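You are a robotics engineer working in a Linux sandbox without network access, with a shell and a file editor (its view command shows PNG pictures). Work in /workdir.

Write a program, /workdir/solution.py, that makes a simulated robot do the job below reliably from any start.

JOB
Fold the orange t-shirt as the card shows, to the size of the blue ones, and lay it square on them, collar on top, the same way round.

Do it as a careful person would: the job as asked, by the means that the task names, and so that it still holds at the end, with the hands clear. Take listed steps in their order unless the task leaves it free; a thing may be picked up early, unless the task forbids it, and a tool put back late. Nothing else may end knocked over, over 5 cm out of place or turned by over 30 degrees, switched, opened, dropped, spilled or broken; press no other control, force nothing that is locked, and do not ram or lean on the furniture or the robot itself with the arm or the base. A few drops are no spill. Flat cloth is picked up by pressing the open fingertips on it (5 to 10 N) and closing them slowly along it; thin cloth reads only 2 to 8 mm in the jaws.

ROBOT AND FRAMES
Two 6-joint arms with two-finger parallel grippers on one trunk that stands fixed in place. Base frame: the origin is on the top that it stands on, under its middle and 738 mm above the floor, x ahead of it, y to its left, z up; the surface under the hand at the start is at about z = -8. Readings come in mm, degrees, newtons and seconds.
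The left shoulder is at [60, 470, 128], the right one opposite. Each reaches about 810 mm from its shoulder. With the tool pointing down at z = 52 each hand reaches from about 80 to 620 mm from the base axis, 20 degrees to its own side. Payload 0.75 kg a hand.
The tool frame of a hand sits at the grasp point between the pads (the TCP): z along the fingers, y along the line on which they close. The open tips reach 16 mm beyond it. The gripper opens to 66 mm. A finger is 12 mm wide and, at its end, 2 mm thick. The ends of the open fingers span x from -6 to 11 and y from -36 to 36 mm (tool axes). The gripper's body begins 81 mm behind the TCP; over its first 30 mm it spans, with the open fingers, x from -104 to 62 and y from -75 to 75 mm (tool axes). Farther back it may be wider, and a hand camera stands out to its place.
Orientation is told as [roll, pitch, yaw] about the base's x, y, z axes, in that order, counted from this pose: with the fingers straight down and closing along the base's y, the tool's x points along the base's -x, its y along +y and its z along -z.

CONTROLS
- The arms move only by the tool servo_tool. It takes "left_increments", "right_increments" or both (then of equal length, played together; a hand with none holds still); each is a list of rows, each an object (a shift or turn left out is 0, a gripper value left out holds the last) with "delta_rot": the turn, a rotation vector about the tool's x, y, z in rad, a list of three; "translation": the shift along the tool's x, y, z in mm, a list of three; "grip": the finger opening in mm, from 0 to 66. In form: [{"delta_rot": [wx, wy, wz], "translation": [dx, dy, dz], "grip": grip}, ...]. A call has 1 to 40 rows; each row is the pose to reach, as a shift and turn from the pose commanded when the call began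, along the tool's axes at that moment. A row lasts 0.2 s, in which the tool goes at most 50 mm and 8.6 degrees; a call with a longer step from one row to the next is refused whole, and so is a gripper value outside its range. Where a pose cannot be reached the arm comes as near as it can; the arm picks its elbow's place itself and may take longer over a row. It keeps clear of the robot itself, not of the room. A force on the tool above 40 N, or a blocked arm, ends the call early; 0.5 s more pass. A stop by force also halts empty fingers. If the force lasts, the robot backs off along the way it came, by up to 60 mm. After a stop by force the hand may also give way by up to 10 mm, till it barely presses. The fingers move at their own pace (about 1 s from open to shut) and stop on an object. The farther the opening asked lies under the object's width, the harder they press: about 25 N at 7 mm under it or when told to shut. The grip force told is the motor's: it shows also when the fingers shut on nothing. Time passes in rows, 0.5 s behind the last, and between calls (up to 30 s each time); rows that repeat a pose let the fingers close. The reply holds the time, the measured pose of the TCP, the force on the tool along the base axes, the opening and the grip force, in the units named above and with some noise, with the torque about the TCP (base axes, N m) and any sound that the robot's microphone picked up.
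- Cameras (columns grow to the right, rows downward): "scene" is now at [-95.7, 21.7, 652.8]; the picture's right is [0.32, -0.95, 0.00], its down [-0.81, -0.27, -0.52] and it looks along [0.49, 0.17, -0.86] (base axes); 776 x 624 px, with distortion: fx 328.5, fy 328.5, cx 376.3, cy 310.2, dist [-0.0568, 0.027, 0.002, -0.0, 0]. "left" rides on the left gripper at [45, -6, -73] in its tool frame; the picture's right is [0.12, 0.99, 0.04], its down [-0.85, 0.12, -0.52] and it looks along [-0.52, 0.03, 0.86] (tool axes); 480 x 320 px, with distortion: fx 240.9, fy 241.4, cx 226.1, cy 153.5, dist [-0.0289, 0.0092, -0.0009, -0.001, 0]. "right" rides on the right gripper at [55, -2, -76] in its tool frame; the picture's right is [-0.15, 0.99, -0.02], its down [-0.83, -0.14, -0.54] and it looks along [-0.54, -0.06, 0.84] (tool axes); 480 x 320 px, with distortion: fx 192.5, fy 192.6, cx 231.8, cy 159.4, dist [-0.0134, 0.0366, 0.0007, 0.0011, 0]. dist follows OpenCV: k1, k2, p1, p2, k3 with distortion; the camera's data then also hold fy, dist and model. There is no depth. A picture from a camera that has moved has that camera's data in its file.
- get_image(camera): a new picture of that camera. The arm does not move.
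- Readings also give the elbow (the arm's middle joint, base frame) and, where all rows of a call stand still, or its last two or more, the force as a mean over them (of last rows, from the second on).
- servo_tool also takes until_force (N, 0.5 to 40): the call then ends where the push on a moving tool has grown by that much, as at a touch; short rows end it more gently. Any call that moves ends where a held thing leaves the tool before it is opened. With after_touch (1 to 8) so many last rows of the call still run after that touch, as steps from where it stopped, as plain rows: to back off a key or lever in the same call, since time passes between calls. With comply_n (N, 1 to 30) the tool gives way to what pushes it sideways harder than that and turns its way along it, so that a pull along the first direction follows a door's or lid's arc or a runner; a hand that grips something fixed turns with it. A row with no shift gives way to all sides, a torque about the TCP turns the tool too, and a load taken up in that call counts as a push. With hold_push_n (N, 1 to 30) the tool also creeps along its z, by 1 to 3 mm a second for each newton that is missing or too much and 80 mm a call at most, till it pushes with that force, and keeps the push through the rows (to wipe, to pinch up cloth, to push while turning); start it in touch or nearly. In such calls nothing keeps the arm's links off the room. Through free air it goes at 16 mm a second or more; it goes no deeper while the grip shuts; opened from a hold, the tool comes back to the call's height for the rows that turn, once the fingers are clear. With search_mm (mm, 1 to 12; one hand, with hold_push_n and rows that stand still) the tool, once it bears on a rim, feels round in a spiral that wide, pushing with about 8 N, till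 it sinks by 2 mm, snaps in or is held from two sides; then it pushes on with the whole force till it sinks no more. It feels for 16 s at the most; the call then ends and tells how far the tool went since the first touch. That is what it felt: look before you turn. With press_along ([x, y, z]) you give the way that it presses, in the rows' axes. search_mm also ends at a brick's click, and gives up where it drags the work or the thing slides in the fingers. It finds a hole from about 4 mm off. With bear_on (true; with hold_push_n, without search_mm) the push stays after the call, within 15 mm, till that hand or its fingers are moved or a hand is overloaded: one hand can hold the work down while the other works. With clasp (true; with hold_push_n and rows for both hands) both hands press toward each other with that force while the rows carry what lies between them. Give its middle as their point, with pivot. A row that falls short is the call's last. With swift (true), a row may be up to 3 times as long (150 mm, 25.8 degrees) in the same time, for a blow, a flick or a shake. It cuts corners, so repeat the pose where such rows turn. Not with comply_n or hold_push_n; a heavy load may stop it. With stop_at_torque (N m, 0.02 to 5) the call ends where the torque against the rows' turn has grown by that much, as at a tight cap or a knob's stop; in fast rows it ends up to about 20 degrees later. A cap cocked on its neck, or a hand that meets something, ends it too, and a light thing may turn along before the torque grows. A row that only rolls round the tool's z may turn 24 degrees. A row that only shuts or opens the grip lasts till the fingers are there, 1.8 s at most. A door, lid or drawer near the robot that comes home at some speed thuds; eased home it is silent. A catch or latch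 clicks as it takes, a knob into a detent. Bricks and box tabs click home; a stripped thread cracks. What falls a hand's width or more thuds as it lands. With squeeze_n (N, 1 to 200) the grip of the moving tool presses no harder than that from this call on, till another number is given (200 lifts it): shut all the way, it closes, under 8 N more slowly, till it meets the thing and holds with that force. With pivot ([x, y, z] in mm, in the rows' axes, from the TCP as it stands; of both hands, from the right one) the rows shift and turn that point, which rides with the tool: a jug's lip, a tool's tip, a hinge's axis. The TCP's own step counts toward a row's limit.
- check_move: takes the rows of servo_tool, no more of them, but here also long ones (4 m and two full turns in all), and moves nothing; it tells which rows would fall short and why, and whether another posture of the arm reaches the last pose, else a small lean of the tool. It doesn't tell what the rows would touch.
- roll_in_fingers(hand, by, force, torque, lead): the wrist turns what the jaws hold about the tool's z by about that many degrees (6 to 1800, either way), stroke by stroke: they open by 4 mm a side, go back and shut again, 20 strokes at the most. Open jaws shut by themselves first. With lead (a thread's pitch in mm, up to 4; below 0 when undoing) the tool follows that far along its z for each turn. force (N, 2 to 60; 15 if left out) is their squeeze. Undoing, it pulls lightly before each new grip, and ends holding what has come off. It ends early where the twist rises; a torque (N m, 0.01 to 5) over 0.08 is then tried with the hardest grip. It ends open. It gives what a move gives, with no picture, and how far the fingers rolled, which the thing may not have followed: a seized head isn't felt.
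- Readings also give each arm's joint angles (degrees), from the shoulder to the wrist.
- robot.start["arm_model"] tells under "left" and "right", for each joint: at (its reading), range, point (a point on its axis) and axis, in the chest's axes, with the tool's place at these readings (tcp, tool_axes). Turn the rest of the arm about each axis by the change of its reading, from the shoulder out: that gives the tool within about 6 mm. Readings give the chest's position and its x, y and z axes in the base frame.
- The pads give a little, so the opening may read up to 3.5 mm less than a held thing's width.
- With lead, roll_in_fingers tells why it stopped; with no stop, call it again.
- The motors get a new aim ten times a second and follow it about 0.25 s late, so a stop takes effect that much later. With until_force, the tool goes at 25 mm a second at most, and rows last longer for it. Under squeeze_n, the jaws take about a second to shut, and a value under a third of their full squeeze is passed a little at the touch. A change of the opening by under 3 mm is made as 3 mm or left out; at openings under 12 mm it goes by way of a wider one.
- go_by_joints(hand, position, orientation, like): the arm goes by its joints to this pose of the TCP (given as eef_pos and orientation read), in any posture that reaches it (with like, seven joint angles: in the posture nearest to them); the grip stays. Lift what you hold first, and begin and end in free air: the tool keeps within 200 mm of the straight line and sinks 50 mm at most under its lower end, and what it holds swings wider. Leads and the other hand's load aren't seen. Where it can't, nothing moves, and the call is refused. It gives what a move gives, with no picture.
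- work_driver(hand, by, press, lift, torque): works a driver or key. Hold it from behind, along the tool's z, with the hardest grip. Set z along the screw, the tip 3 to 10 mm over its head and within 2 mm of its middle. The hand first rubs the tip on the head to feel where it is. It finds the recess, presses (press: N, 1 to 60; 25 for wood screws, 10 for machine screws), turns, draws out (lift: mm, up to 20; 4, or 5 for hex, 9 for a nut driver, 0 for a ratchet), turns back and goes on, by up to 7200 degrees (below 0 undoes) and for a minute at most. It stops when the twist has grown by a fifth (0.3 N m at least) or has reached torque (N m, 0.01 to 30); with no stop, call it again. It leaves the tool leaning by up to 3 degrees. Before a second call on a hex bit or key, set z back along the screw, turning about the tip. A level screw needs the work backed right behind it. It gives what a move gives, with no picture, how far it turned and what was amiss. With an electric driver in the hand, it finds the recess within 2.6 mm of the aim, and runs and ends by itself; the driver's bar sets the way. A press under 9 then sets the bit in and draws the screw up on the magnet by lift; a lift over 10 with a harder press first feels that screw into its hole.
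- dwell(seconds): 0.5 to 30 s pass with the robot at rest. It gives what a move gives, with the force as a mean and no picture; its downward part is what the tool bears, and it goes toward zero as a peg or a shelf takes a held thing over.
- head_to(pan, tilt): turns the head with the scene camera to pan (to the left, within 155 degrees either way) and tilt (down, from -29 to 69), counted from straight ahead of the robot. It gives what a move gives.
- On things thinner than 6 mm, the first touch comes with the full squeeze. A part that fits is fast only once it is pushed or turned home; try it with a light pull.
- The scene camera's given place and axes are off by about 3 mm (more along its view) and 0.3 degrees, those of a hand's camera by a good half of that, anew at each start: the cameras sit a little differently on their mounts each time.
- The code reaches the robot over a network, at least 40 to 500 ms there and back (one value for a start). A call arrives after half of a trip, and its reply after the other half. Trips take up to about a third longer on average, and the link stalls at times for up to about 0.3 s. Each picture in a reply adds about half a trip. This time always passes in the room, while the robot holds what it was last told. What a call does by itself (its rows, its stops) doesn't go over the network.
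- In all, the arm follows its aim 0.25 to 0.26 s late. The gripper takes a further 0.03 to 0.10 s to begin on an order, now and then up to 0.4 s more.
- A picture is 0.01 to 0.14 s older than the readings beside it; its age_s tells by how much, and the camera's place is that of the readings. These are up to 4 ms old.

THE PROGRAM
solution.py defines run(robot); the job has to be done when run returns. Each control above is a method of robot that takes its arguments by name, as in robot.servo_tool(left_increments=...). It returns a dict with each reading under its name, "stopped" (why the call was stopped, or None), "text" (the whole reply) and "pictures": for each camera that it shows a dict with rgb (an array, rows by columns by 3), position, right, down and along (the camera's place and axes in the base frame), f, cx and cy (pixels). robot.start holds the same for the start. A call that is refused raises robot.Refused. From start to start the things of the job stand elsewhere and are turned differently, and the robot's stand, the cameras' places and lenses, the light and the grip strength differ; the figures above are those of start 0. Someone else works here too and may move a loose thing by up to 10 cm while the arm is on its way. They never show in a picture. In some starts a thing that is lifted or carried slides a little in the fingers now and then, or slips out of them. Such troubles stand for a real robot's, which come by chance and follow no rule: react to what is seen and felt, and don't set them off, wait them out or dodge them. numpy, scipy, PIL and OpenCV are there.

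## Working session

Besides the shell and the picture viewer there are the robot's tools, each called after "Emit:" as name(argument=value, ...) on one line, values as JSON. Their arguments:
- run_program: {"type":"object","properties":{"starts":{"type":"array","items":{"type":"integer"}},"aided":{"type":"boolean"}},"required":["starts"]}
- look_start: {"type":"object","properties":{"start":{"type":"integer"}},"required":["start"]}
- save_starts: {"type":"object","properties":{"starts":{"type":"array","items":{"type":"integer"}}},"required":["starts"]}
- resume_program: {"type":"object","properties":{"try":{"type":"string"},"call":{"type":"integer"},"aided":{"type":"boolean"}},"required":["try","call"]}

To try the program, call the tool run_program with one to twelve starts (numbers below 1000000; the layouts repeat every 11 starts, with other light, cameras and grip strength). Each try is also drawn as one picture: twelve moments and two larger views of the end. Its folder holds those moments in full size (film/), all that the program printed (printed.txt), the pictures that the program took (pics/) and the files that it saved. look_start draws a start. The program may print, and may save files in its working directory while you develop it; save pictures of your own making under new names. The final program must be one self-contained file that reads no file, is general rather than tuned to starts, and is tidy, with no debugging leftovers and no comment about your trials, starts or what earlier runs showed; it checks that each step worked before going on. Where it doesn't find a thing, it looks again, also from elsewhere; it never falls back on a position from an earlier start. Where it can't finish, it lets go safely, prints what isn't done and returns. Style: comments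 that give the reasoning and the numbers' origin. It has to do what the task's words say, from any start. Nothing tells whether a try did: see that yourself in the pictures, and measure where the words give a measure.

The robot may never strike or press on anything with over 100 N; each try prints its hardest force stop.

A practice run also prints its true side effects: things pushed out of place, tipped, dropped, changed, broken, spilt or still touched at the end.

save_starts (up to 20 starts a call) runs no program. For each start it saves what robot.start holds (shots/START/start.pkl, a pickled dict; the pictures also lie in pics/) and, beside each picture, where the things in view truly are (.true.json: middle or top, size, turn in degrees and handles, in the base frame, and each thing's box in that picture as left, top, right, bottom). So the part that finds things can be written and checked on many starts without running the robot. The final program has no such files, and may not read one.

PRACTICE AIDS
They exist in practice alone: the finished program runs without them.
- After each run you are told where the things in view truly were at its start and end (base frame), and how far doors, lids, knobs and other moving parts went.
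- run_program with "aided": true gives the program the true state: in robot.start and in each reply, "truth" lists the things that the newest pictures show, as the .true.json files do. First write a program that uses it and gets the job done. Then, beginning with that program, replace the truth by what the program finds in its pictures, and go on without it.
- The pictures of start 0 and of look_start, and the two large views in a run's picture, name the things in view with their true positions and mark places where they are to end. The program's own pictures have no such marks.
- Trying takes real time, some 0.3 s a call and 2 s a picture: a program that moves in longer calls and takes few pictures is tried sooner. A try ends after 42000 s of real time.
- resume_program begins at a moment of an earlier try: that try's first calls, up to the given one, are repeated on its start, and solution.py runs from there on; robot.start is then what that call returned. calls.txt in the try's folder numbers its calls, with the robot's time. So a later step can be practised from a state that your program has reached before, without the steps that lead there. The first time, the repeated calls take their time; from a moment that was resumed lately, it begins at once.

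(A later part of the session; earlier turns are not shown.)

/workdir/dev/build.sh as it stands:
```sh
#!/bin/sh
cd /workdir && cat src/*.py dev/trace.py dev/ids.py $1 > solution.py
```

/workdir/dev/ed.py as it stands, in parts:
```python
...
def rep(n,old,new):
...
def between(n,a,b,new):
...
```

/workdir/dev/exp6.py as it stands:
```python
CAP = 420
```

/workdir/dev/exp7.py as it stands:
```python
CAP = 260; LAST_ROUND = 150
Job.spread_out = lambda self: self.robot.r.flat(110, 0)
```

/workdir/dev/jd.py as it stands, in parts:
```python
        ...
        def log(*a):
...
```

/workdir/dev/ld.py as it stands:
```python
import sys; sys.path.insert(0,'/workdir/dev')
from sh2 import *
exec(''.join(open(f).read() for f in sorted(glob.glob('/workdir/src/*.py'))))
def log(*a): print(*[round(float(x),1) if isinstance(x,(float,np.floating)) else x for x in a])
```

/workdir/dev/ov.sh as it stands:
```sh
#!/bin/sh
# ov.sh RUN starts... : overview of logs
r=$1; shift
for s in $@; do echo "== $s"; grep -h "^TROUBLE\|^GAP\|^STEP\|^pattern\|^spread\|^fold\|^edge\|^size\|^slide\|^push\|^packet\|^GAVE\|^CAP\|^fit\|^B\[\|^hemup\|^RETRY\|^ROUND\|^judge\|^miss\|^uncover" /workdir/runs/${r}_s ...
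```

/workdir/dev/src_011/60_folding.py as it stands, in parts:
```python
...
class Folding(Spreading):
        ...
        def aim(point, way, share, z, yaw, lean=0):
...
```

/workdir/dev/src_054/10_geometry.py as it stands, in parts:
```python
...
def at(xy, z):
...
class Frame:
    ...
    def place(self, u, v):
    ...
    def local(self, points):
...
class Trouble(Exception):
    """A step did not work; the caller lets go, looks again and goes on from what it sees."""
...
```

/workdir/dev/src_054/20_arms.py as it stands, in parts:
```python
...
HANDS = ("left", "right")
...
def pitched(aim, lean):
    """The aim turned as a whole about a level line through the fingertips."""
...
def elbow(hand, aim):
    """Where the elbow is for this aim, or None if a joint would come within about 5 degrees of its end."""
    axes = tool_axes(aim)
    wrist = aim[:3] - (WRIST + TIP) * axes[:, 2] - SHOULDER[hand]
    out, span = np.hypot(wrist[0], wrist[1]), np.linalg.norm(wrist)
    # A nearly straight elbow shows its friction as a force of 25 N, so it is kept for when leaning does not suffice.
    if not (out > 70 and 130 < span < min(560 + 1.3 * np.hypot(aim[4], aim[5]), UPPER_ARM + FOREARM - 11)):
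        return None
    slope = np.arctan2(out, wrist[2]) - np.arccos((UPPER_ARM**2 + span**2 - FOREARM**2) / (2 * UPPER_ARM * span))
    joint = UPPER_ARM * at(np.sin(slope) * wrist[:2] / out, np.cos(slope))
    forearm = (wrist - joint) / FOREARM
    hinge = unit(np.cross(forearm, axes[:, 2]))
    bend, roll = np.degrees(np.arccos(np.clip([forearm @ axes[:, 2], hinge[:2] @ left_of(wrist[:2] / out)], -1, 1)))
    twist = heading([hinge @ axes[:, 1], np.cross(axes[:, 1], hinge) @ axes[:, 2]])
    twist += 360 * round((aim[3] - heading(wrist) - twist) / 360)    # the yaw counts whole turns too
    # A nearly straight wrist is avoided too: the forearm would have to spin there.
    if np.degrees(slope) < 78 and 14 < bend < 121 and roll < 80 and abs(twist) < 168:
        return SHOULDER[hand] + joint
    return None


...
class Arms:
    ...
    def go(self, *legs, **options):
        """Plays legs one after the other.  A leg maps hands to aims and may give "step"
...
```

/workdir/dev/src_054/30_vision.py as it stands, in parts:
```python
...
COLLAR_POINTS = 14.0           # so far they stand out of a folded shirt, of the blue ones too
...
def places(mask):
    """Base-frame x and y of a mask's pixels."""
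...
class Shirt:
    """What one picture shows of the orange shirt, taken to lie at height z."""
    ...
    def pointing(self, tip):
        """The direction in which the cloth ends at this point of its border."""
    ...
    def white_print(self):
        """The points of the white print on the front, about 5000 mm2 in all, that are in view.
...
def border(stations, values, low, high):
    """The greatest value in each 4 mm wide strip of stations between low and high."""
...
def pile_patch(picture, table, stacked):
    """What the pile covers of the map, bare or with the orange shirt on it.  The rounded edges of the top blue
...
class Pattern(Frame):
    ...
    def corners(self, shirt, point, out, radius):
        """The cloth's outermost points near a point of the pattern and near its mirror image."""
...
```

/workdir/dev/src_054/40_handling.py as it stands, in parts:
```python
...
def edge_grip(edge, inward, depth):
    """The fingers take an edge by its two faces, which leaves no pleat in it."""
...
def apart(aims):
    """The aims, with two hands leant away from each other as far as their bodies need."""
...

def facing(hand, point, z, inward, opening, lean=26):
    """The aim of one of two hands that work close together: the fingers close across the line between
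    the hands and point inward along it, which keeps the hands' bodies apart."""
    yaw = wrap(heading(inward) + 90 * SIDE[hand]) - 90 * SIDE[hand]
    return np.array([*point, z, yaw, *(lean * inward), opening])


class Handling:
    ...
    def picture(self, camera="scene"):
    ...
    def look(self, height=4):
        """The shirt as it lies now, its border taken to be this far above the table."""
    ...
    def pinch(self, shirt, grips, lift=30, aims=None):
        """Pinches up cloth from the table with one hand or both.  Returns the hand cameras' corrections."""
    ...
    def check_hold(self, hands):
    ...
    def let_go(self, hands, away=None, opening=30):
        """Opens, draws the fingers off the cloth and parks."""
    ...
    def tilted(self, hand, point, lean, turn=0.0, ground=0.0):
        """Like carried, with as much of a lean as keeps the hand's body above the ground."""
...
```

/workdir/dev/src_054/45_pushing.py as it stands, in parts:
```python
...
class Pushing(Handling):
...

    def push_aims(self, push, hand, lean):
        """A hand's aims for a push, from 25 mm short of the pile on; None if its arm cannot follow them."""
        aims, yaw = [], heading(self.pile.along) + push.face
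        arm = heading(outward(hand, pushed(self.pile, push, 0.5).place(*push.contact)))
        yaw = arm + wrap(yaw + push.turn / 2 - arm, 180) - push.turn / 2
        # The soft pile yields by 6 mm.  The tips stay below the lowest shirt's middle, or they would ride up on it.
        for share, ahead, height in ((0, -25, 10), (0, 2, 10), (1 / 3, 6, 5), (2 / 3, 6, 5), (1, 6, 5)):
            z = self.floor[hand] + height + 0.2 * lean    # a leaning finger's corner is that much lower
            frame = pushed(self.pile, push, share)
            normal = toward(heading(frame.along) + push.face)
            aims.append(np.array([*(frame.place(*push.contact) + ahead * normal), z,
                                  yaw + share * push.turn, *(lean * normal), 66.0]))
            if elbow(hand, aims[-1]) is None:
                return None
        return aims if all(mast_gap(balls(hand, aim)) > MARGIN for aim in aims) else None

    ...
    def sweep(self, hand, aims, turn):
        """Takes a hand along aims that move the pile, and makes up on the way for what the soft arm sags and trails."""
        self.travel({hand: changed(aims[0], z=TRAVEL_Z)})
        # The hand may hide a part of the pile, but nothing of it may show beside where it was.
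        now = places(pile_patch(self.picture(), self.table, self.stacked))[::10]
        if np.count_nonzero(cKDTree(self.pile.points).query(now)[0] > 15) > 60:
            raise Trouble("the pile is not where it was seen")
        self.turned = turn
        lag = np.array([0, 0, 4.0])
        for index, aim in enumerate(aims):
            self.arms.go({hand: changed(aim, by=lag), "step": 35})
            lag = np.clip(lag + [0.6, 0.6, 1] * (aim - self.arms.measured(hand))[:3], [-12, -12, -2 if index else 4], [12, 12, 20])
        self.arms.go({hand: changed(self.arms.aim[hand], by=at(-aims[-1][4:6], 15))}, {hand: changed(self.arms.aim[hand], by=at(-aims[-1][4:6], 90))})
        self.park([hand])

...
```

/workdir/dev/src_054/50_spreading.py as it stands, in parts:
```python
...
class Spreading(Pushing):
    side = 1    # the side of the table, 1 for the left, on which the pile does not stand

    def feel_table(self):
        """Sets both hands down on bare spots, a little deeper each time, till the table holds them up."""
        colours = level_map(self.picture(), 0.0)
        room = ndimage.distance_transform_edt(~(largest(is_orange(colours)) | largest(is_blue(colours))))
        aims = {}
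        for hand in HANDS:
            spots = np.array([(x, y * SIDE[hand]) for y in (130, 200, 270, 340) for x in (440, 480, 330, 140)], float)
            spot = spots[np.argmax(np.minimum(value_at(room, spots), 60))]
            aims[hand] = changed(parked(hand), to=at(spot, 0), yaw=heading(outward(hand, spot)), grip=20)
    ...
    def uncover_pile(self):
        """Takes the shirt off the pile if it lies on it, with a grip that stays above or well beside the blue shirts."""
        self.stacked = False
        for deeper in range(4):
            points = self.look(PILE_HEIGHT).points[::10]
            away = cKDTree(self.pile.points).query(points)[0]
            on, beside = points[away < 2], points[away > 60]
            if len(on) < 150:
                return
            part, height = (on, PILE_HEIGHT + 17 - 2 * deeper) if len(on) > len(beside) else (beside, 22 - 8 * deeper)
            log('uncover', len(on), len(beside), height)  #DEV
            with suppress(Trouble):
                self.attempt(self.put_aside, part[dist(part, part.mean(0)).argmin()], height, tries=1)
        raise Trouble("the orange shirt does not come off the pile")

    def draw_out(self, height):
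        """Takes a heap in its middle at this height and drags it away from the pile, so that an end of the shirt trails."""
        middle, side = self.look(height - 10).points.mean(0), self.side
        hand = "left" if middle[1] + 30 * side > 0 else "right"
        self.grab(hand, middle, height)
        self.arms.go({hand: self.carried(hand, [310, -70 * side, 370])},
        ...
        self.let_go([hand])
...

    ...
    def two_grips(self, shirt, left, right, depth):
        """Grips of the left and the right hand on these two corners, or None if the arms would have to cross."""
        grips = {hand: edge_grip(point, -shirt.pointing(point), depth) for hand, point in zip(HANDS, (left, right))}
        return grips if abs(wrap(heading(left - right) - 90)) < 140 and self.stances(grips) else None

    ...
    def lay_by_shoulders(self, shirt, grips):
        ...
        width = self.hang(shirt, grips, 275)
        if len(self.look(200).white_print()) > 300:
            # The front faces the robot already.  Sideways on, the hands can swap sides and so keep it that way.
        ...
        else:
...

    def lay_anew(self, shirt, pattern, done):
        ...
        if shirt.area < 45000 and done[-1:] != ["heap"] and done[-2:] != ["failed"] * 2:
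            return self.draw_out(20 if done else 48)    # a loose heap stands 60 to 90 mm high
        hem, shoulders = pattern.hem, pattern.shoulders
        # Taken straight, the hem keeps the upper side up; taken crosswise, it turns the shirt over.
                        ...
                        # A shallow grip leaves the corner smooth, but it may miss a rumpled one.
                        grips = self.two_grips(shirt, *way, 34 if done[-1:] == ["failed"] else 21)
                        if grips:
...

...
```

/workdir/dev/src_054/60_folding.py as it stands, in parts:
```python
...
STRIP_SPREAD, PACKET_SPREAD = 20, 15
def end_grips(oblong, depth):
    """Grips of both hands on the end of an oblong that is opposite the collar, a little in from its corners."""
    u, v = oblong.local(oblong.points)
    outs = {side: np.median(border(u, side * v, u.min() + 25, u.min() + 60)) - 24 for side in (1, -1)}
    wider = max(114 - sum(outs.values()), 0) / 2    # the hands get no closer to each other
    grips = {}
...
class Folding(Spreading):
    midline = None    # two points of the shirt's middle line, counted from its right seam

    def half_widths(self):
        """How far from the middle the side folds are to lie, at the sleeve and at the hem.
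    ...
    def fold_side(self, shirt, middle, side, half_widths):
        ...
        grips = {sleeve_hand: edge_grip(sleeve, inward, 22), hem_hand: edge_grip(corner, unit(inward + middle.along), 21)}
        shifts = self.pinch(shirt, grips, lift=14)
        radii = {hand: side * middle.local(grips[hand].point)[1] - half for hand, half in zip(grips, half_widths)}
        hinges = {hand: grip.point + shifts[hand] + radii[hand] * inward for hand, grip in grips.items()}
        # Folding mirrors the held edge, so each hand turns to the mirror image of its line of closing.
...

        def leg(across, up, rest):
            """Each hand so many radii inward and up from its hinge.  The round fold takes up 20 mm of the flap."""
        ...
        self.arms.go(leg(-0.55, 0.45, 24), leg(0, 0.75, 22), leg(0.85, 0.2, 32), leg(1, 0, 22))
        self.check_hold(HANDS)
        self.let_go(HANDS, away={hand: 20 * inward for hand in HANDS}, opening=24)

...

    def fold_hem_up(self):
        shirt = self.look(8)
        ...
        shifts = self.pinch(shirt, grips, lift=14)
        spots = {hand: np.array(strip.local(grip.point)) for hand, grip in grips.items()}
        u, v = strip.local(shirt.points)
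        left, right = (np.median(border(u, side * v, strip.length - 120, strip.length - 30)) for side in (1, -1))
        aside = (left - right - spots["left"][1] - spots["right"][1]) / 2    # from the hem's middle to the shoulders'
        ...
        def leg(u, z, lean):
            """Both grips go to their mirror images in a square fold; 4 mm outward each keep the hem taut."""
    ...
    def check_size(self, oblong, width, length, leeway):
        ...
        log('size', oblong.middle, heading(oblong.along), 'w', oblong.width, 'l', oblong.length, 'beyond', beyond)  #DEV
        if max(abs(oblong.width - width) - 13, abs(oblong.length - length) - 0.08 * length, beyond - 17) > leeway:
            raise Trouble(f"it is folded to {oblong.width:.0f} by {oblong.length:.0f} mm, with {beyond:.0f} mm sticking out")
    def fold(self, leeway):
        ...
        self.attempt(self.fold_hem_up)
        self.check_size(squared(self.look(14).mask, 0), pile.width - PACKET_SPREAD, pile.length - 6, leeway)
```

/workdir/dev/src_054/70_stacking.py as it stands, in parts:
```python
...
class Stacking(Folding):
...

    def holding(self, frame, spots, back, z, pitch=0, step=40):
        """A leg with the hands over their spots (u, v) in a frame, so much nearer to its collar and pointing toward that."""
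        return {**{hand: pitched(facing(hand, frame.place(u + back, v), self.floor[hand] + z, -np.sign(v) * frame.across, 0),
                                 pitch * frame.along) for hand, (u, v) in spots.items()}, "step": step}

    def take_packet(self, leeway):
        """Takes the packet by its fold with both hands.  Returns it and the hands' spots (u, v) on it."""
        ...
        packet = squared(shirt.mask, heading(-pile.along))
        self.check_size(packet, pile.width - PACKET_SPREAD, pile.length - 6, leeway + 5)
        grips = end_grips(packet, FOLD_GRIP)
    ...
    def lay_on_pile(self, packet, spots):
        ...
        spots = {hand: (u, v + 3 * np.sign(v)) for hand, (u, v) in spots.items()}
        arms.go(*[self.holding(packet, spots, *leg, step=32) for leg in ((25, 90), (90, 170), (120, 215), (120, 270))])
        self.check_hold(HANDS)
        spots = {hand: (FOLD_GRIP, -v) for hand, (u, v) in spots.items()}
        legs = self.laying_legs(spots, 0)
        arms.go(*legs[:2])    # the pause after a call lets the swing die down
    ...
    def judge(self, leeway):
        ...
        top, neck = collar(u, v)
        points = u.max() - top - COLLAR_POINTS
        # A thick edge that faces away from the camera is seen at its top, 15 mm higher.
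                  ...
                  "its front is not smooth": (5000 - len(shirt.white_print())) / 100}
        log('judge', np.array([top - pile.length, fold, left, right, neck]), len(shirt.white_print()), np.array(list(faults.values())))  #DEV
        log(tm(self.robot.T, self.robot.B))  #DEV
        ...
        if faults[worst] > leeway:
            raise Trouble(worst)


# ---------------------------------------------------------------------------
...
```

View /workdir/pics/a.png

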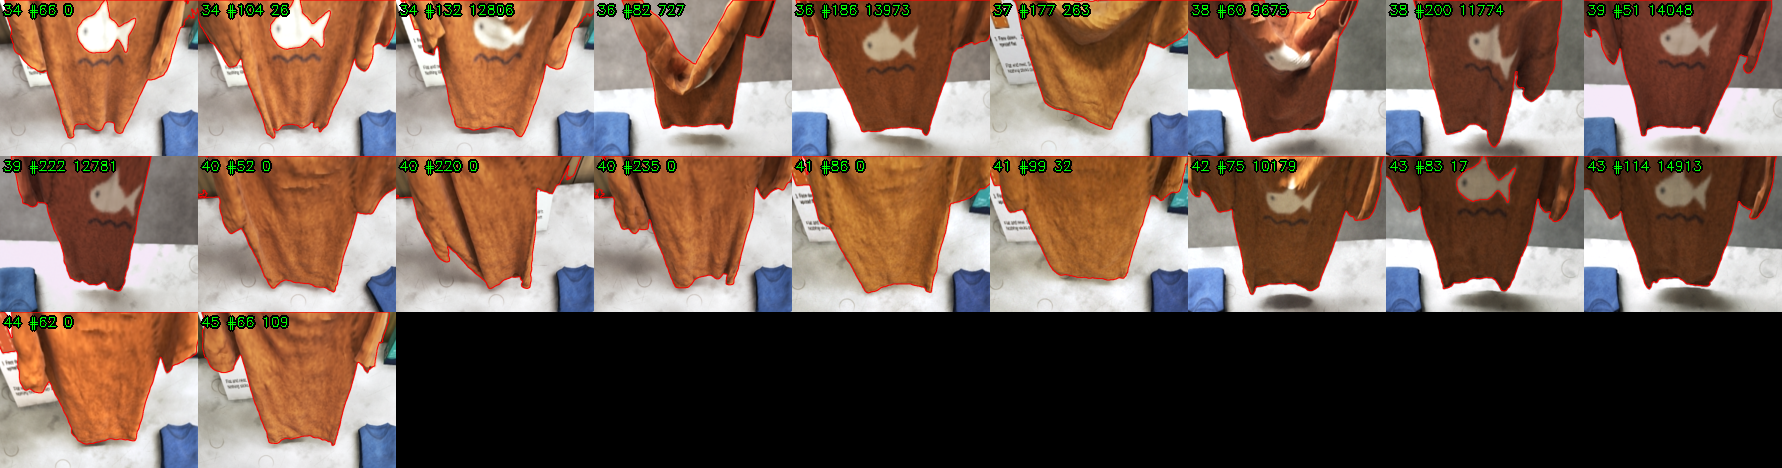

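```bash
cd /workdir && cat dev/ed.py dev/jd.py && cat > /tmp/e.py <<'E'
exec(open('/workdir/dev/ed.py').read())
rep(20,"and 14 < bend < 121 and","and 7 + roll / 11 < bend < 121 and")
rep(40,"opening, lean=26):","opening, lean=29):")
rep(50,"len(self.look(200).white_print()) > 300","len(self.look(270).white_print()) > 300")
rep(50,'''        grips = {hand: edge_grip(point, -shirt.pointing(point), depth) for hand, point in zip(HANDS, (left, right))}
''','''        # Far out, the soft arm trails its sweep by up to 6 mm, and a raised corner is seen further away than it is.
        grips = {hand: edge_grip(point, -shirt.pointing(point), depth + np.interp(point[0], (250, 450), (0, 6)))
                 for hand, point in zip(HANDS, (left, right))}
''')
rep(50,'34 if done[-1:] == ["failed"] else 21','31 if done[-1:] == ["failed"] else 21')
rep(50,'''            return self.draw_out(20 if done else 48)    # a loose heap stands 60 to 90 mm high
''','''            # A loose heap stands 60 to 90 mm high, a folded shirt yields down to about 12.
            return self.draw_out(20 if done else 44) if self.midline is None else self.draw_out(8 if done else 14)
''')
rep(50,'''    side = 1    # the side of the table, 1 for the left, on which the pile does not stand
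''','''    side = 1          # the side of the table, 1 for the left, on which the pile does not stand
    midline = None    # once folding has begun: two points of the shirt's middle line, counted from its right seam
''')
rep(50,"self.look(height - 10).points.mean(0)","self.look(max(height - 10, 14)).points.mean(0)")
rep(60,'''    midline = None    # two points of the shirt's middle line, counted from its right seam

''','')
rep(60,"u.min() + 60)) - 24 for","u.min() + 60)) - 29 for")
rep(60,"wider = max(114 - sum","wider = max(102 - sum")
rep(60,'''    """Grips of both hands on the end of an oblong that is opposite the collar, a little in from its corners."""''',
'''    """Grips of both hands on the end of an oblong that is opposite the collar, 20 mm in from its corners;
    the leaning fingers touch down a further 9 mm out than they aim."""''')
between(60,"        def leg(across, up, rest):","        self.check_hold(HANDS)\n        self.let_go(HANDS, away={hand: 20",'''        def leg(across, up, rest, most=np.inf):
            """Each hand so many radii inward and up from its hinge.  The round fold takes up 20 mm of the flap."""
            share = (1 + across) / 2
            points = {hand: at(hinges[hand] + inward * min(across * radius - max(across, 0) * 20, most),
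                               self.floor[hand] + up * radius + rest) for hand, radius in radii.items()}
            return {**apart({hand: self.tilted(hand, points[hand], -inward * 30 * share, share * turns[hand])
                             for hand in HANDS}), "step": 32}

        # At last a long sleeve is doubled back, so that its end stays 25 mm inside the opposite edge.
        self.arms.go(leg(-0.55, 0.45, 24), leg(0, 0.75, 22), leg(0.85, 0.2, 32), leg(1, 0, 22),
                     leg(1, 0, 22, self.pile.width - STRIP_SPREAD - 22 - 25))
''')
holding='''    def holding(self, frame, spots, back, z, pitch=0, step=40):
        """A leg with the hands over their spots (u, v) in a frame, so much nearer to its collar and pointing toward that."""
        return {**{hand: pitched(facing(hand, frame.place(u + back, v), self.floor[hand] + z, -np.sign(v) * frame.across, 0),
                                 pitch * frame.along) for hand, (u, v) in spots.items()}, "step": step}

'''
rep(70,holding,'')
rep(60,"    def fold_hem_up(self):",holding+"    def fold_hem_up(self):")
rep(60,'''        shifts = self.pinch(shirt, grips, lift=14)
        spots = {hand: np.array(strip.local(grip.point)) for hand, grip in grips.items()}
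''','''        spots = {hand: np.array(strip.local(grip.point)) for hand, grip in grips.items()}
        shifts = self.pinch(shirt, grips, lift=14, aims=self.holding(strip, spots, 0, 0))
''')
rep(60,"- 0.08 * length,","- 0.1 * length,")
rep(60,"pile.width - PACKET_SPREAD, pile.length - 6, leeway)","pile.width - PACKET_SPREAD, pile.length - 3, leeway)")
rep(70,"pile.length - 6, leeway + 5","pile.length - 3, leeway + 5")
rep(50,"PILE_HEIGHT + 17 - 2 * deeper","PILE_HEIGHT + 15 - 3.5 * deeper")
between(70,"        points = u.max() - top - COLLAR_POINTS","        log('judge'",'''        points, lopsided = u.max() - top - COLLAR_POINTS, abs((u + v - v.mean()).max() - (u - v + v.mean()).max())
        # A thick edge that faces away from the camera is seen at its top, 15 mm higher.
        u, v = pile.local(places(shirt.mask & Shirt(shirt.picture, shirt.z + 15).mask))
        blue_u, blue_v = pile.local(pile.points)
        sides, blue = (np.array([border(a, side * b, 25, top - 35) for side in (1, -1)]) for a, b in ((u, v), (blue_u, blue_v)))
        (left, right), fold = np.median(sides, 1), np.median(border(v, -u, -60, 60))
        bulge = (sides - ndimage.grey_opening(sides, (1, 15))).max()    # of whatever is under 60 mm long
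        width = pile.width - 5    # sliding has drawn the top blue shirt in by about 10 mm
        faults = {"its edges are off the pile's": max(abs(top - pile.length), abs(fold), abs(sides - blue).max()) - 14,
                  "it is not of the blue ones' size": max(abs(left + right - width), abs(top + fold - pile.length)) - 14,
                  "a part of it sticks out": max(bulge, -u.min() - fold, points) - 8,
                  "it is not square": lopsided / 2 - 14,
                  "its collar is not in the middle": abs(neck - (left - right) / 2) - 14,
                  "its front is not smooth": (5000 - len(shirt.white_print())) / 100}
''')
E
python3 /tmp/e.py && sed -n '/def fold_side/,/def fold_left/p' src/60_folding.py | tail -22 && python3 dev/jd.py 050,054 all
```

```text
import glob
def f(n): return glob.glob(f'/workdir/src/{n}_*.py')[0]
def rep(n,old,new):
    s=open(f(n)).read(); assert s.count(old)==1,(s.count(old),old); open(f(n),'w').write(s.replace(old,new))
def between(n,a,b,new):
    s=open(f(n)).read(); assert s.count(a)==1,(s.count(a),a); i=s.index(a); j=s.index(b,i) if b else len(s); open(f(n),'w').write(s[:i]+new+s[j:])
exec(open('/workdir/dev/ld.py').read())
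np.set_printoptions(precision=0,suppress=True)
tm=lambda *a:''
for d in dirs(sys.argv[1],sys.argv[2]):
    S=[s for s in shots(d) if s['cam']=='scene']
    for k,b in enumerate(S):
        if not (('fit' in b['tag'] or 'judge' in b['tag']) and min(v[-1] for v in b['st'].values())>5): continue
        P=[s for s in S[:k] if 'see_pile' in s['tag']]
        j=Job.__new__(Job); j.table=b['z']; j.pile=find_pile(load(P[-1]),b['z']); p0=find_pile(load(P[0]),b['z']); j.pile.resize(p0.length,p0.width)
        j.picture=lambda: load(b); j.robot=type('R',(),dict(T=0,B=0))
        def log(*a):
            if a[0]: print(d[-2:],*a)
        try: j.judge(0)
        except Trouble as e: print('    ',e)
        hinges = {hand: grip.point + shifts[hand] + radii[hand] * inward for hand, grip in grips.items()}
        # Folding mirrors the held edge, so each hand turns to the mirror image of its line of closing.
        yaws = {hand: self.arms.aim[hand][3] for hand in HANDS}
        lines = {hand: heading(grip.closing) + wrap(yaws[hand] + 90 - heading(grip.closing), 180) for hand, grip in grips.items()}
        turns = {hand: 1.8 * wrap(heading(inward) - line) for hand, line in lines.items()}
        log('fold', *radii.values(), *turns.values())  #DEV

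        def leg(across, up, rest, most=np.inf):
            """Each hand so many radii inward and up from its hinge.  The round fold takes up 20 mm of the flap."""
            share = (1 + across) / 2
            points = {hand: at(hinges[hand] + inward * min(across * radius - max(across, 0) * 20, most),
                               self.floor[hand] + up * radius + rest) for hand, radius in radii.items()}
            return {**apart({hand: self.tilted(hand, points[hand], -inward * 30 * share, share * turns[hand])
                             for hand in HANDS}), "step": 32}

        # At last a long sleeve is doubled back, so that its end stays 25 mm inside the opposite edge.
        self.arms.go(leg(-0.55, 0.45, 24), leg(0, 0.75, 22), leg(0.85, 0.2, 32), leg(1, 0, 22),
                     leg(1, 0, 22, self.pile.width - STRIP_SPREAD - 22 - 25))
        self.check_hold(HANDS)
        self.let_go(HANDS, away={hand: 20 * inward for hand in HANDS}, opening=24)

    def fold_left_side(self):
23 judge [ -3.  28.  96. 101.  -6.] 5885 [ 14.  11.  -5. -12. -10.  -9.]
     its edges are off the pile's
25 judge [ 7. -6. 94. 94.  2.] 5485 [  1.  -0.   0. -12. -12.  -5.]
     its edges are off the pile's
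26 judge [ 1.  6. 93. 98.  6.] 5817 [  1.   3.  -1. -12.  -6.  -8.]
     it is not of the blue ones' size
27 judge [  1.  -4. 106.  94.  -2.] 5217 [  9.  12.   1. -12.  -6.  -2.]
     it is not of the blue ones' size
28 judge [  4.  16. 105.  97. -26.] 5703 [ 7. 13. -1. -2. 16. -7.]
     its collar is not in the middle
30 judge [  3.  43. 108. 100. -14.] 5831 [29. 33. -2.  0.  4. -8.]
     it is not of the blue ones' size
31 judge [-0. 19. 97. 92. 10.] 5548 [  5.   5.  -5. -11.  -6.  -5.]
     its edges are off the pile's
32 judge [-2.  9. 86. 91. -2.] 5422 [ -5.  -7.  -5. -13. -13.  -4.]
33 judge [-4. 12. 87. 93. 14.] 4738 [ 6. -6. -0. -9.  3.  3.]
     its edges are off the pile's
34 judge [ -7.  -3.  77.  93. -10.] 5238 [ -1.  -4.  -4.  -6. -12.  -2.]
35 judge [ 12.  -6.  80.  92. -10.] 5410 [  3.  -8.   4. -11. -10.  -4.]
     a part of it sticks out
36 judge [ 8. -7. 90. 83. 10.] 5592 [ -6. -13.  -2.  -9.  -8.  -6.]
40 judge [ -9.  12.  85. 100.  -6.] 5847 [  9.  -5.  -4.  -6. -13.  -8.]
     its edges are off the pile's
43 judge [-0. 13. 83. 88. -2.] 5759 [ -1.  -1.  -5.  -9. -14.  -8.]
44 judge [ 6.  6. 80. 90. -2.] 5644 [  0.  -2.  -4.  -1. -11.  -6.]
     its edges are off the pile's
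45 judge [12.  2. 85. 79. -2.] 5395 [ -2.  -0.  -5. -12.  -9.  -4.]
```

```bash
cd /workdir && cat > /tmp/e.py <<'E'
exec(open('/workdir/dev/ed.py').read())
rep(70,"lopsided / 2 - 14","lopsided - 20")
rep(45,'''        # The hand may hide a part of the pile, but nothing of it may show beside where it was.
        now = places(pile_patch(self.picture(), self.table, self.stacked))[::10]
        if np.count_nonzero(cKDTree(self.pile.points).query(now)[0] > 15) > 60:
            raise Trouble("the pile is not where it was seen")
''','''        self.check_pile_unmoved()
''')
rep(45,'''    def push_aims(self, push, hand, lean):''','''    def check_pile_unmoved(self):
        """The hands may hide a part of the pile, but nothing of it may show beside where it was."""
        now = places(pile_patch(self.picture(), self.table, self.stacked))[::10]
        if np.count_nonzero(cKDTree(self.pile.points).query(now)[0] > 15) > 60:
            raise Trouble("the pile is not where it was seen")

    def push_aims(self, push, hand, lean):''')
rep(70,'''(120, 215), (120, 270))])
        self.check_hold(HANDS)
''','''(120, 215), (120, 270))])
        self.check_hold(HANDS)
        self.check_pile_unmoved()
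''')
rep(70,'''            raise Trouble(worst)
''','''            raise Trouble(worst)
        self.check_pile_unmoved()
''')
E
python3 /tmp/e.py; sh dev/build.sh dev/exp7.py && timeout 500 python3 dev/runmock.py down 0,6,3,1 2>&1 | tail -8; for s in 0 6 3 1; do grep -h "GAP\|TROUBLE\|RETRY" runs/mock_start$s/log.txt | head -5; grep "fold_hem_up.pinch.hover\|take_packet.pinch.hover" runs/mock_start$s/log.txt | head -2| cut -c1-200; done
```

```text
Not done: the pile is not back in its place as it should be: the orange shirt has been rumpled on the way.
start 6 robot s 314 busy 83 real 20
Not done: the orange shirt does not lie neatly on the pile: its edges are off the pile's.
Not done: the pile is not back in its place as it should be: the orange shirt has been rumpled on the way.
start 3 robot s 297 busy 72 real 18
Not done: the orange shirt does not lie neatly on the pile: its front is not smooth.
Not done: the pile is not back in its place as it should be: the orange shirt has been rumpled on the way.
start 1 robot s 281 busy 72 real 16
RETRY it is folded to 141 by 428 mm, with 11 mm sticking out
RETRY it is folded to 141 by 428 mm, with 10 mm sticking out
RETRY it is folded to 141 by 428 mm, with 10 mm sticking out
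RETRY it is folded to 140 by 426 mm, with 11 mm sticking out
RETRY its front is not smooth
140 t=198.6 r=12 servo fold_hem_up.pinch.hover | l [109. 49.8 30. -89.6 7.2 -29. 42. ] g0 F[0 0 4] | r [109. -52.2 30. 90.4 6.8 29. 42. ] g0 F[0 0 4]
172 t=245.2 r=13 servo take_packet.pinch.hover | l [370.9 237. 42. -89. -6.5 -29.1 48. ] g0 F[0 0 4] | r [365.1 134.9 42. 91. -4.8 34.2 48. ] g0 F[0 0 4]
RETRY it is folded to 143 by 425 mm, with 9 mm sticking out
RETRY it is folded to 143 by 425 mm, with 7 mm sticking out
RETRY it is folded to 143 by 425 mm, with 9 mm sticking out
RETRY it is folded to 144 by 425 mm, with 11 mm sticking out
RETRY it is folded to 143 by 425 mm, with 9 mm sticking out
153 t=220.0 r=14 servo fold_hem_up.pinch.hover | l [109. 54.4 34. -90.2 6.9 -29. 42. ] g0 F[0 0 4] | r [111. -47.6 34. 89.8 7.1 29. 42. ] g0 F[0 0 4]
185 t=263.6 r=16 servo take_packet.pinch.hover | l [ 173. -130.4 46. -88.6 7.7 -28.8 48. ] g0 F[0 0 4] | r [ 175.1 -232.4 46. 91.4 6.3 29.2 48. ] g0 F[0 0 4]
RETRY it is folded to 141 by 425 mm, with 8 mm sticking out
RETRY it is folded to 141 by 425 mm, with 10 mm sticking out
RETRY it is folded to 141 by 425 mm, with 10 mm sticking out
RETRY it is folded to 141 by 425 mm, with 10 mm sticking out
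RETRY its edges are off the pile's
139 t=196.8 r=11 servo fold_hem_up.pinch.hover | l [110. 53. 32. -89.9 7. -29. 42. ] g0 F[0 0 4] | r [110. -49. 32. 90.1 7. 29. 42. ] g0 F[0 0 4]
171 t=240.2 r=13 servo take_packet.pinch.hover | l [ 177. -133.9 44. -90.2 6.9 -29. 48. ] g0 F[0 0 4] | r [ 176. -235.9 44. 89.8 7.1 29. 48. ] g0 F[0 0 4]
RETRY it is folded to 140 by 427 mm, with 11 mm sticking out
RETRY it is folded to 141 by 425 mm, with 10 mm sticking out
RETRY it is folded to 140 by 426 mm, with 11 mm sticking out
RETRY it is folded to 141 by 425 mm, with 10 mm sticking out
RETRY its front is not smooth
138 t=196.2 r=11 servo fold_hem_up.pinch.hover | l [110. 55.2 36. -90.3 6.8 -29. 42. ] g0 F[0 0 4] | r [110.9 -46.8 36. 89.7 7.2 29. 42. ] g0 F[0 0 4]
170 t=242.6 r=13 servo take_packet.pinch.hover | l [367. 234.7 48. -91.6 -7.8 -28.8 48. ] g0 F[0 0 4] | r [367. 132.6 48. 88.4 -4.4 32.7 48. ] g0 F[0 0 4]
```

```bash
cd /workdir && cat > /tmp/e.py <<'E'
exec(open('/workdir/dev/ed.py').read())
rep(45,"    def check_pile_unmoved(self):","    def check_pile_unmoved(self, stacked=False):")
rep(45,"now = places(pile_patch(self.picture(), self.table, self.stacked))","now = places(pile_patch(self.picture(), self.table, stacked))")
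rep(45,"        self.check_pile_unmoved()\n","        self.check_pile_unmoved(self.stacked)\n")
E
python3 /tmp/e.py; python3 dev/jd.py 054 all | grep -v judge; echo "CAP = 290" > dev/exp6.py; cp -r src dev/src_055; sh dev/build.sh dev/exp6.py
```

```text
     a part of it sticks out
     its edges are off the pile's
     it is not square
```

Emit:
run_program(starts=[46,47,48,49,50,51,52,53,54,55,56,38], aided=true)

```text
start 46: the program ran to its end; ended at 301 s after 169 calls; force stops 0; side effects: cp pile was pushed out of place; picture: runs/055_start46/film.png
truly, at the start (base frame, mm): orange t-shirt middle [322.0, -84.0, 22.0], its own corners (two of the hem, then the upper outer ends) [[342.0, -37.0, -5.0], [336.0, -102.0, -6.0], [341.0, -170.0, -6.0], [286.0, -17.0, -6.0]], the middle of its top edge [306.0, -139.0, 15.0], 20% lying open; folded blue t-shirt middle [297.0, 303.0, 23.0]; folded blue t-shirt middle [289.0, 306.0, 3.0]
truly, at the end (base frame, mm): orange t-shirt middle [321.0, -184.0, 18.0], its own corners (two of the hem, then the upper outer ends) [[420.0, -37.0, 0.0], [327.0, -79.0, 23.0], [319.0, -179.0, 17.0], [281.0, -70.0, -6.0]], the middle of its top edge [287.0, -150.0, 22.0], 28% lying open; folded blue t-shirt middle [315.0, 372.0, 19.0]; folded blue t-shirt middle [307.0, 374.0, 1.0]

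start 47: the program ran to its end; ended at 305 s after 173 calls; force stops 0; side effects: cp pile was pushed out of place; picture: runs/055_start47/film.png
truly, at the start (base frame, mm): orange t-shirt middle [327.0, -115.0, 22.0], its own corners (two of the hem, then the upper outer ends) [[343.0, -65.0, -5.0], [344.0, -131.0, -6.0], [356.0, -198.0, -6.0], [284.0, -52.0, -6.0]], the middle of its top edge [318.0, -171.0, 15.0], 20% lying open; folded blue t-shirt middle [337.0, 285.0, 23.0]; folded blue t-shirt middle [329.0, 287.0, 3.0]
truly, at the end (base frame, mm): orange t-shirt middle [311.0, -250.0, 19.0], its own corners (two of the hem, then the upper outer ends) [[297.0, -210.0, -5.0], [349.0, -193.0, -5.0], [296.0, -158.0, 28.0], [313.0, -276.0, -1.0]], the middle of its top edge [209.0, -269.0, -2.0], 24% lying open; folded blue t-shirt middle [313.0, 378.0, 19.0]; folded blue t-shirt middle [307.0, 381.0, 1.0]

start 48: the program ran to its end; ended at 362 s after 170 calls; force stops 0; side effects: cp pile was pushed out of place; picture: runs/055_start48/film.png
truly, at the start (base frame, mm): orange t-shirt middle [270.0, 207.0, 26.0], its own corners (two of the hem, then the upper outer ends) [[267.0, 156.0, -1.0], [251.0, 219.0, -2.0], [224.0, 282.0, -2.0], [327.0, 157.0, -2.0]], the middle of its top edge [267.0, 264.0, 19.0], 20% lying open; clothes peg box middle [752.0, -453.0, 47.0], turned -96.0 degrees; folded blue t-shirt middle [133.0, -166.0, 27.0]; folded blue t-shirt middle [140.0, -170.0, 7.0]
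truly, at the end (base frame, mm): orange t-shirt middle [293.0, 244.0, 28.0], its own corners (two of the hem, then the upper outer ends) [[249.0, 251.0, -1.0], [231.0, 175.0, 0.0], [329.0, 157.0, 18.0], [291.0, 308.0, -2.0]], the middle of its top edge [414.0, 263.0, 8.0], 25% lying open; folded blue t-shirt middle [324.0, -372.0, 23.0]; folded blue t-shirt middle [329.0, -376.0, 6.0]

start 49: the program ran to its end; ended at 378 s after 219 calls; force stops 2, the hardest at 41 N; side effects: cp pile was pushed out of place; picture: runs/055_start49/film.png
truly, at the start (base frame, mm): orange t-shirt middle [314.0, -116.0, 19.0], its own corners (two of the hem, then the upper outer ends) [[317.0, -65.0, -8.0], [334.0, -128.0, -9.0], [362.0, -190.0, -8.0], [257.0, -67.0, -8.0]], the middle of its top edge [318.0, -173.0, 12.0], 21% lying open; folded blue t-shirt middle [357.0, 276.0, 20.0]; folded blue t-shirt middle [356.0, 284.0, 0.0]
truly, at the end (base frame, mm): orange t-shirt middle [310.0, -250.0, 16.0], its own corners (two of the hem, then the upper outer ends) [[281.0, -252.0, -8.0], [359.0, -170.0, -8.0], [264.0, -167.0, 3.0], [327.0, -279.0, 13.0]], the middle of its top edge [233.0, -265.0, 0.0], 25% lying open; folded blue t-shirt middle [312.0, 370.0, 17.0]; folded blue t-shirt middle [309.0, 371.0, -1.0]

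start 50: the program ran to its end; ended at 455 s after 243 calls; force stops 1, the hardest at 42 N; side effects: none; picture: runs/055_start50/film.png
truly, at the start (base frame, mm): orange t-shirt middle [270.0, 3.0, 24.0], its own corners (two of the hem, then the upper outer ends) [[277.0, 54.0, -3.0], [289.0, -11.0, -4.0], [312.0, -75.0, -3.0], [217.0, 57.0, -3.0]], the middle of its top edge [270.0, -54.0, 17.0], 20% lying open; folded blue t-shirt middle [293.0, 385.0, 25.0]; folded blue t-shirt middle [287.0, 390.0, 5.0]
truly, at the end (base frame, mm): orange t-shirt middle [318.0, -267.0, 23.0], its own corners (two of the hem, then the upper outer ends) [[273.0, -269.0, -3.0], [316.0, -128.0, 9.0], [331.0, -228.0, 24.0], [287.0, -298.0, -3.0]], the middle of its top edge [200.0, -268.0, -3.0], 25% lying open; folded blue t-shirt middle [319.0, 373.0, 22.0]; folded blue t-shirt middle [312.0, 380.0, 4.0]

start 51: the program ran to its end; ended at 340 s after 162 calls; force stops 0; side effects: none; picture: runs/055_start51/film.png
truly, at the start (base frame, mm): orange t-shirt middle [252.0, 54.0, 23.0], its own corners (two of the hem, then the upper outer ends) [[249.0, 2.0, -5.0], [232.0, 66.0, -5.0], [205.0, 128.0, -5.0], [309.0, 4.0, -5.0]], the middle of its top edge [248.0, 111.0, 16.0], 20% lying open; folding card middle [693.0, -21.0, 127.0], turned -84.0 degrees; folded blue t-shirt middle [310.0, -434.0, 24.0]; folded blue t-shirt middle [318.0, -436.0, 4.0]
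truly, at the end (base frame, mm): orange t-shirt middle [322.0, -441.0, 46.0], its own corners (two of the hem, then the upper outer ends) [[400.0, -373.0, 42.0], [416.0, -421.0, 47.0], [371.0, -460.0, 46.0], [377.0, -451.0, 42.0]], the middle of its top edge [408.0, -370.0, 41.0], 25% lying open; folded blue t-shirt middle [336.0, -431.0, 21.0]; folded blue t-shirt middle [346.0, -435.0, 3.0]; flower pot middle [636.0, 605.0, 40.0], turned -32.0 degrees

start 52: the program ran to its end; ended at 315 s after 175 calls; force stops 3, the hardest at 48 N; side effects: cp pile was pushed out of place; picture: runs/055_start52/film.png
truly, at the start (base frame, mm): orange t-shirt middle [264.0, 207.0, 28.0], its own corners (two of the hem, then the upper outer ends) [[238.0, 163.0, 0.0], [252.0, 227.0, 0.0], [256.0, 295.0, 0.0], [292.0, 137.0, 0.0]], the middle of its top edge [286.0, 260.0, 21.0], 20% lying open; clothes peg box middle [742.0, -438.0, 49.0], turned -97.0 degrees; folded blue t-shirt middle [187.0, -200.0, 29.0]; folded blue t-shirt middle [191.0, -207.0, 9.0]
truly, at the end (base frame, mm): orange t-shirt middle [339.0, -13.0, 10.0], its own corners (two of the hem, then the upper outer ends) [[126.0, -16.0, 21.0], [131.0, -3.0, 25.0], [458.0, -50.0, 12.0], [470.0, 32.0, 20.0]], the middle of its top edge [537.0, -10.0, 1.0], 43% lying open; folded blue t-shirt middle [321.0, -378.0, 27.0]; folded blue t-shirt middle [325.0, -380.0, 8.0]

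start 53: the program ran to its end; ended at 324 s after 173 calls; force stops 0; side effects: none; picture: runs/055_start53/film.png
truly, at the start (base frame, mm): orange t-shirt middle [308.0, -261.0, 26.0], its own corners (two of the hem, then the upper outer ends) [[343.0, -223.0, -2.0], [316.0, -283.0, -2.0], [297.0, -349.0, -2.0], [296.0, -186.0, -2.0]], the middle of its top edge [275.0, -307.0, 19.0], 20% lying open; folded blue t-shirt middle [266.0, 216.0, 27.0]; folded blue t-shirt middle [258.0, 213.0, 7.0]
truly, at the end (base frame, mm): orange t-shirt middle [301.0, 238.0, 44.0], its own corners (two of the hem, then the upper outer ends) [[279.0, 144.0, 48.0], [204.0, 178.0, 44.0], [253.0, 201.0, 37.0], [288.0, 180.0, 36.0]], the middle of its top edge [231.0, 147.0, 40.0], 25% lying open; folded blue t-shirt middle [290.0, 223.0, 22.0]; folded blue t-shirt middle [279.0, 220.0, 5.0]

start 54: the program ran to its end; ended at 292 s after 139 calls; force stops 0; side effects: cp pile was pushed out of place; picture: runs/055_start54/film.png
truly, at the start (base frame, mm): orange t-shirt middle [298.0, -19.0, 26.0], its own corners (two of the hem, then the upper outer ends) [[311.0, 31.0, -1.0], [315.0, -34.0, -2.0], [330.0, -101.0, -2.0], [252.0, 41.0, -2.0]], the middle of its top edge [291.0, -75.0, 19.0], 20% lying open; folded blue t-shirt middle [422.0, 362.0, 27.0]; folded blue t-shirt middle [413.0, 362.0, 7.0]
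truly, at the end (base frame, mm): orange t-shirt middle [300.0, 1.0, 1.0], its own corners (two of the hem, then the upper outer ends) [[182.0, 165.0, 3.0], [180.0, -123.0, 20.0], [405.0, -238.0, -1.0], [411.0, 234.0, 7.0]], the middle of its top edge [489.0, -2.0, -1.0], 83% lying open; folded blue t-shirt middle [320.0, 385.0, 26.0]; folded blue t-shirt middle [316.0, 390.0, 7.0]

start 55: the program ran to its end; ended at 351 s after 169 calls; force stops 0; side effects: cp pile was pushed out of place; picture: runs/055_start55/film.png
truly, at the start (base frame, mm): orange t-shirt middle [190.0, 219.0, 20.0], its own corners (two of the hem, then the upper outer ends) [[198.0, 168.0, -7.0], [168.0, 226.0, -7.0], [128.0, 282.0, -7.0], [256.0, 182.0, -7.0]], the middle of its top edge [175.0, 274.0, 13.0], 20% lying open; folded blue t-shirt middle [224.0, -185.0, 21.0]; folded blue t-shirt middle [230.0, -190.0, 1.0]; clothes peg box middle [790.0, -413.0, 42.0], turned -90.0 degrees
truly, at the end (base frame, mm): orange t-shirt middle [300.0, 283.0, 21.0], its own corners (two of the hem, then the upper outer ends) [[258.0, 242.0, -7.0], [259.0, 163.0, -6.0], [340.0, 228.0, -5.0], [290.0, 312.0, -7.0]], the middle of its top edge [351.0, 265.0, 40.0], 17% lying open; folded blue t-shirt middle [328.0, -373.0, 18.0]; folded blue t-shirt middle [335.0, -375.0, 0.0]

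start 56: the program ran to its end; ended at 292 s after 140 calls; force stops 1, the hardest at 40 N; side effects: cp pile was pushed out of place; picture: runs/055_start56/film.png
truly, at the start (base frame, mm): orange t-shirt middle [172.0, 118.0, 26.0], its own corners (two of the hem, then the upper outer ends) [[178.0, 66.0, -1.0], [150.0, 126.0, -2.0], [113.0, 183.0, -2.0], [237.0, 78.0, -2.0]], the middle of its top edge [159.0, 173.0, 19.0], 20% lying open; folded blue t-shirt middle [262.0, -213.0, 27.0]; folded blue t-shirt middle [269.0, -219.0, 7.0]; clothes peg box middle [763.0, -483.0, 47.0], turned -94.0 degrees
truly, at the end (base frame, mm): orange t-shirt middle [262.0, -24.0, 2.0], its own corners (two of the hem, then the upper outer ends) [[481.0, -184.0, 6.0], [477.0, 111.0, 3.0], [162.0, 216.0, 10.0], [182.0, -247.0, 18.0]], the middle of its top edge [65.0, -22.0, -1.0], 94% lying open; folded blue t-shirt middle [324.0, -385.0, 25.0]; folded blue t-shirt middle [329.0, -387.0, 6.0]

start 38: the program ran to its end; ended at 306 s after 180 calls; force stops 1, the hardest at 48 N; side effects: cp pile was pushed out of place; picture: runs/055_start38/film.png
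truly, at the start (base frame, mm): orange t-shirt middle [314.0, -116.0, 19.0], its own corners (two of the hem, then the upper outer ends) [[317.0, -65.0, -8.0], [334.0, -128.0, -9.0], [362.0, -190.0, -8.0], [257.0, -67.0, -8.0]], the middle of its top edge [318.0, -173.0, 12.0], 21% lying open; folded blue t-shirt middle [357.0, 276.0, 20.0]; folded blue t-shirt middle [356.0, 284.0, 0.0]
truly, at the end (base frame, mm): orange t-shirt middle [325.0, -265.0, 17.0], its own corners (two of the hem, then the upper outer ends) [[292.0, -288.0, -8.0], [337.0, -215.0, -8.0], [288.0, -146.0, -1.0], [349.0, -255.0, 12.0]], the middle of its top edge [229.0, -269.0, -8.0], 27% lying open; folded blue t-shirt middle [321.0, 370.0, 17.0]; folded blue t-shirt middle [317.0, 373.0, -1.0]
```

```bash
cd /workdir && cat > dev/ov2.sh <<'E'
#!/bin/sh
r=$1; sh /workdir/dev/ov.sh $r $(ls -d /workdir/runs/${r}_start* | sed 's/.*start//' | sort -n) | sed -E 's/^pat[^;]*;(spread[^;]*;)?/ /; s/stopped in row [0-9]* //; s/: the force on the tool passed its limit//; s/\(the readings are[^;]*;[^;]*//' | tr '\n' ' ' | sed -E 's/== /\n== /g; s/STEP //g; s/(push|fold|edge|hemup|slide|spread) [^;]*;//g; s/size \[[^]]*\]/size/g; s/TROUBLE /!/g; s/the (l|r)[a-z]* hand holds nothing/\1-empty/g; s/B\[[^]]*\] O\[[^]]*\] //g; s/ sl\[[^]]*\]//g; s/beyond /b/g; s/ +/ /g' | cut -c1-${2:-1200}
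E
sh dev/ov2.sh 055
```

```text
== 38 ROUND 0 14 0 heap diagonal !eased left;hem sideways hem size 0 w 155 l 424 b11;size 1 w 172 l 203 b1 size 0 w 171 l 202 b2;miss 5;judge [5 5 94 84 -2 ] 4762 [-1 -3 3 -11 -6 2];neck(217,-3) hem[(201,35),(143,-87)] top55;RETRY a part of it sticks out;ROUND 1 275 0;uncover 3496 0 55 CAP; 
== 46 ROUND 0 14 0 heap diagonal sideways hem size 7 w 157 l 434 b2;size 12 w 168 l 212 b2 size 3 w 169 l 209 b2;miss 12;judge [15 -8 75 96 -18 ] 6131 [1 -6 1 -10 -6 -11];neck(223,-23) hem[(216,28),(196,-57)] top49;RETRY its edges are off the pile's;ROUND 1 257 0;uncover 3511 0 55 heap CAP; 
== 47 ROUND 0 14 0 heap diagonal !lay_anew r-empty;failed hem !fold_right_side l-empty;size 5 w 156 l 427 b12;size 4 w 174 l 213 b4 size 2 w 176 l 209 b4;miss -17;judge [-3 -2 87 94 -2 ] 5112 [3 -5 -1 -17 -12 -1];neck(206,14) hem[(194,61),(193,-12)] top47;RETRY its edges are off the pile's;ROUND 1 274 0;uncover 3468 0 55 CAP; 
== 48 ROUND 0 14 0 heap diagonal shoulders !lay_anew l-empty;failed hem size 0 w 163 l 432 b2;size 0 w 168 l 217 b2 size 168 w 165 l 216 b5;miss 9;judge [10 1 89 86 18 ] 6162 [4 -1 -4 -2 2 -11];neck(214,25) hem[(167,13),(163,-68)] top51;RETRY its edges are off the pile's;ROUND 1 324 0;uncover 3564 0 55 CAP; 
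== 49 ROUND 0 14 0 heap diagonal !lay_anew r-empty;failed !eased right;sideways hem shoulders hem !eased right;size 1 w 159 l 427 b8;!fold_hem_up l-empty;size 4 w 168 l 200 b6 size -0 w 170 l 200 b6;miss -0;judge [-1 28 97 84 10 ] 5110 [14 12 1 -16 -10 -1];neck(207,14) hem[(122,26),(89,-87)] top59;RETRY its edges are off the pile's;ROUND 1 347 0;uncover 3406 0 55 CAP; 
== 50 ROUND 0 12 0 heap diagonal sideways !lay_anew (left hand): the held thing left the tool; the commanded pose is now the measured one;failed heap diagonal shoulders hem !eased left !fold_right_side l-empty;!fold_right_side (left hand): the held thing left the tool; the commanded pose is now the measured one;size 4 w 158 l 433 b4;size 2 w 162 l 212 b3 size 3 w 164 l 209 b2;miss 5;judge [9 6 96 76 6 ] 5862 [0 2 -3 -2 -10 -8];neck(221,11) hem[(188,57),(175,-56)] top55;RETRY it is not of the blue ones' size;ROUND 1 423 0;uncover 3583 0 55 CAP; 
== 51 ROUND 0 15 0 heap diagonal shoulders hem size 0 w 162 l 426 b4;size -0 w 168 l 204 b2 size 174 w 170 l 217 b5;miss -18;judge [2 -3 96 81 18 ] 5660 [-1 -10 -4 -18 -3 -6];neck(209,19) hem[(201,26),(187,-29)] top47;neck(204,28) hem[(195,29),(188,-21)] top46; 
== 52 ROUND 0 11 0 heap diagonal !eased left;shoulders !lay_anew l-empty;failed hem shoulders hem !eased right;hem !eased left;hem size 2 w 130 l 425 b37;RETRY it is folded to 130 by 426 mm, with 38 mm sticking out;ROUND 1 314 0 CAP; 
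== 53 ROUND 0 12 0 heap diagonal sideways hem size 2 w 153 l 415 b2;size 3 w 153 l 210 b5 size -0 w 158 l 204 b6;miss -2;judge [-1 1 86 79 -2 ] 5421 [-3 -5 -1 -18 -8 -4];neck(209,-1) hem[(184,37),(198,-42)] top45;neck(207,5) hem[(181,46),(199,-35)] top46; 
== 54 ROUND 0 13 0 heap diagonal diagonal diagonal diagonal hem CAP; 
== 55 ROUND 0 14 0 heap diagonal hem size -1 w 155 l 423 b4;!fold_hem_up r-empty;!fold_hem_up l-empty;size 3 w 161 l 192 b2 size 166 w 165 l 203 b5;miss -14;judge [-1 16 82 83 2 ] 4667 [2 1 -3 -18 -11 3];neck(209,9) hem[(164,21),(158,-49)] top53;RETRY its front is not smooth;ROUND 1 315 0;uncover 3482 0 55 CAP; 
== 56 ROUND 0 12 0 heap diagonal hem diagonal !lay_anew l-empty;failed diagonal !eased left;shoulders CAP; 
```

```bash
cd /workdir && sed -i "s/if not (('fit' in b\['tag'\] or 'judge' in b\['tag'\])/if 'unmoved' in b['tag'] or not (('fit' in b['tag'] or 'judge' in b['tag'])/" dev/ol.py dev/jd.py && python3 dev/ol.py 055 all
```

```text
(no output)
```

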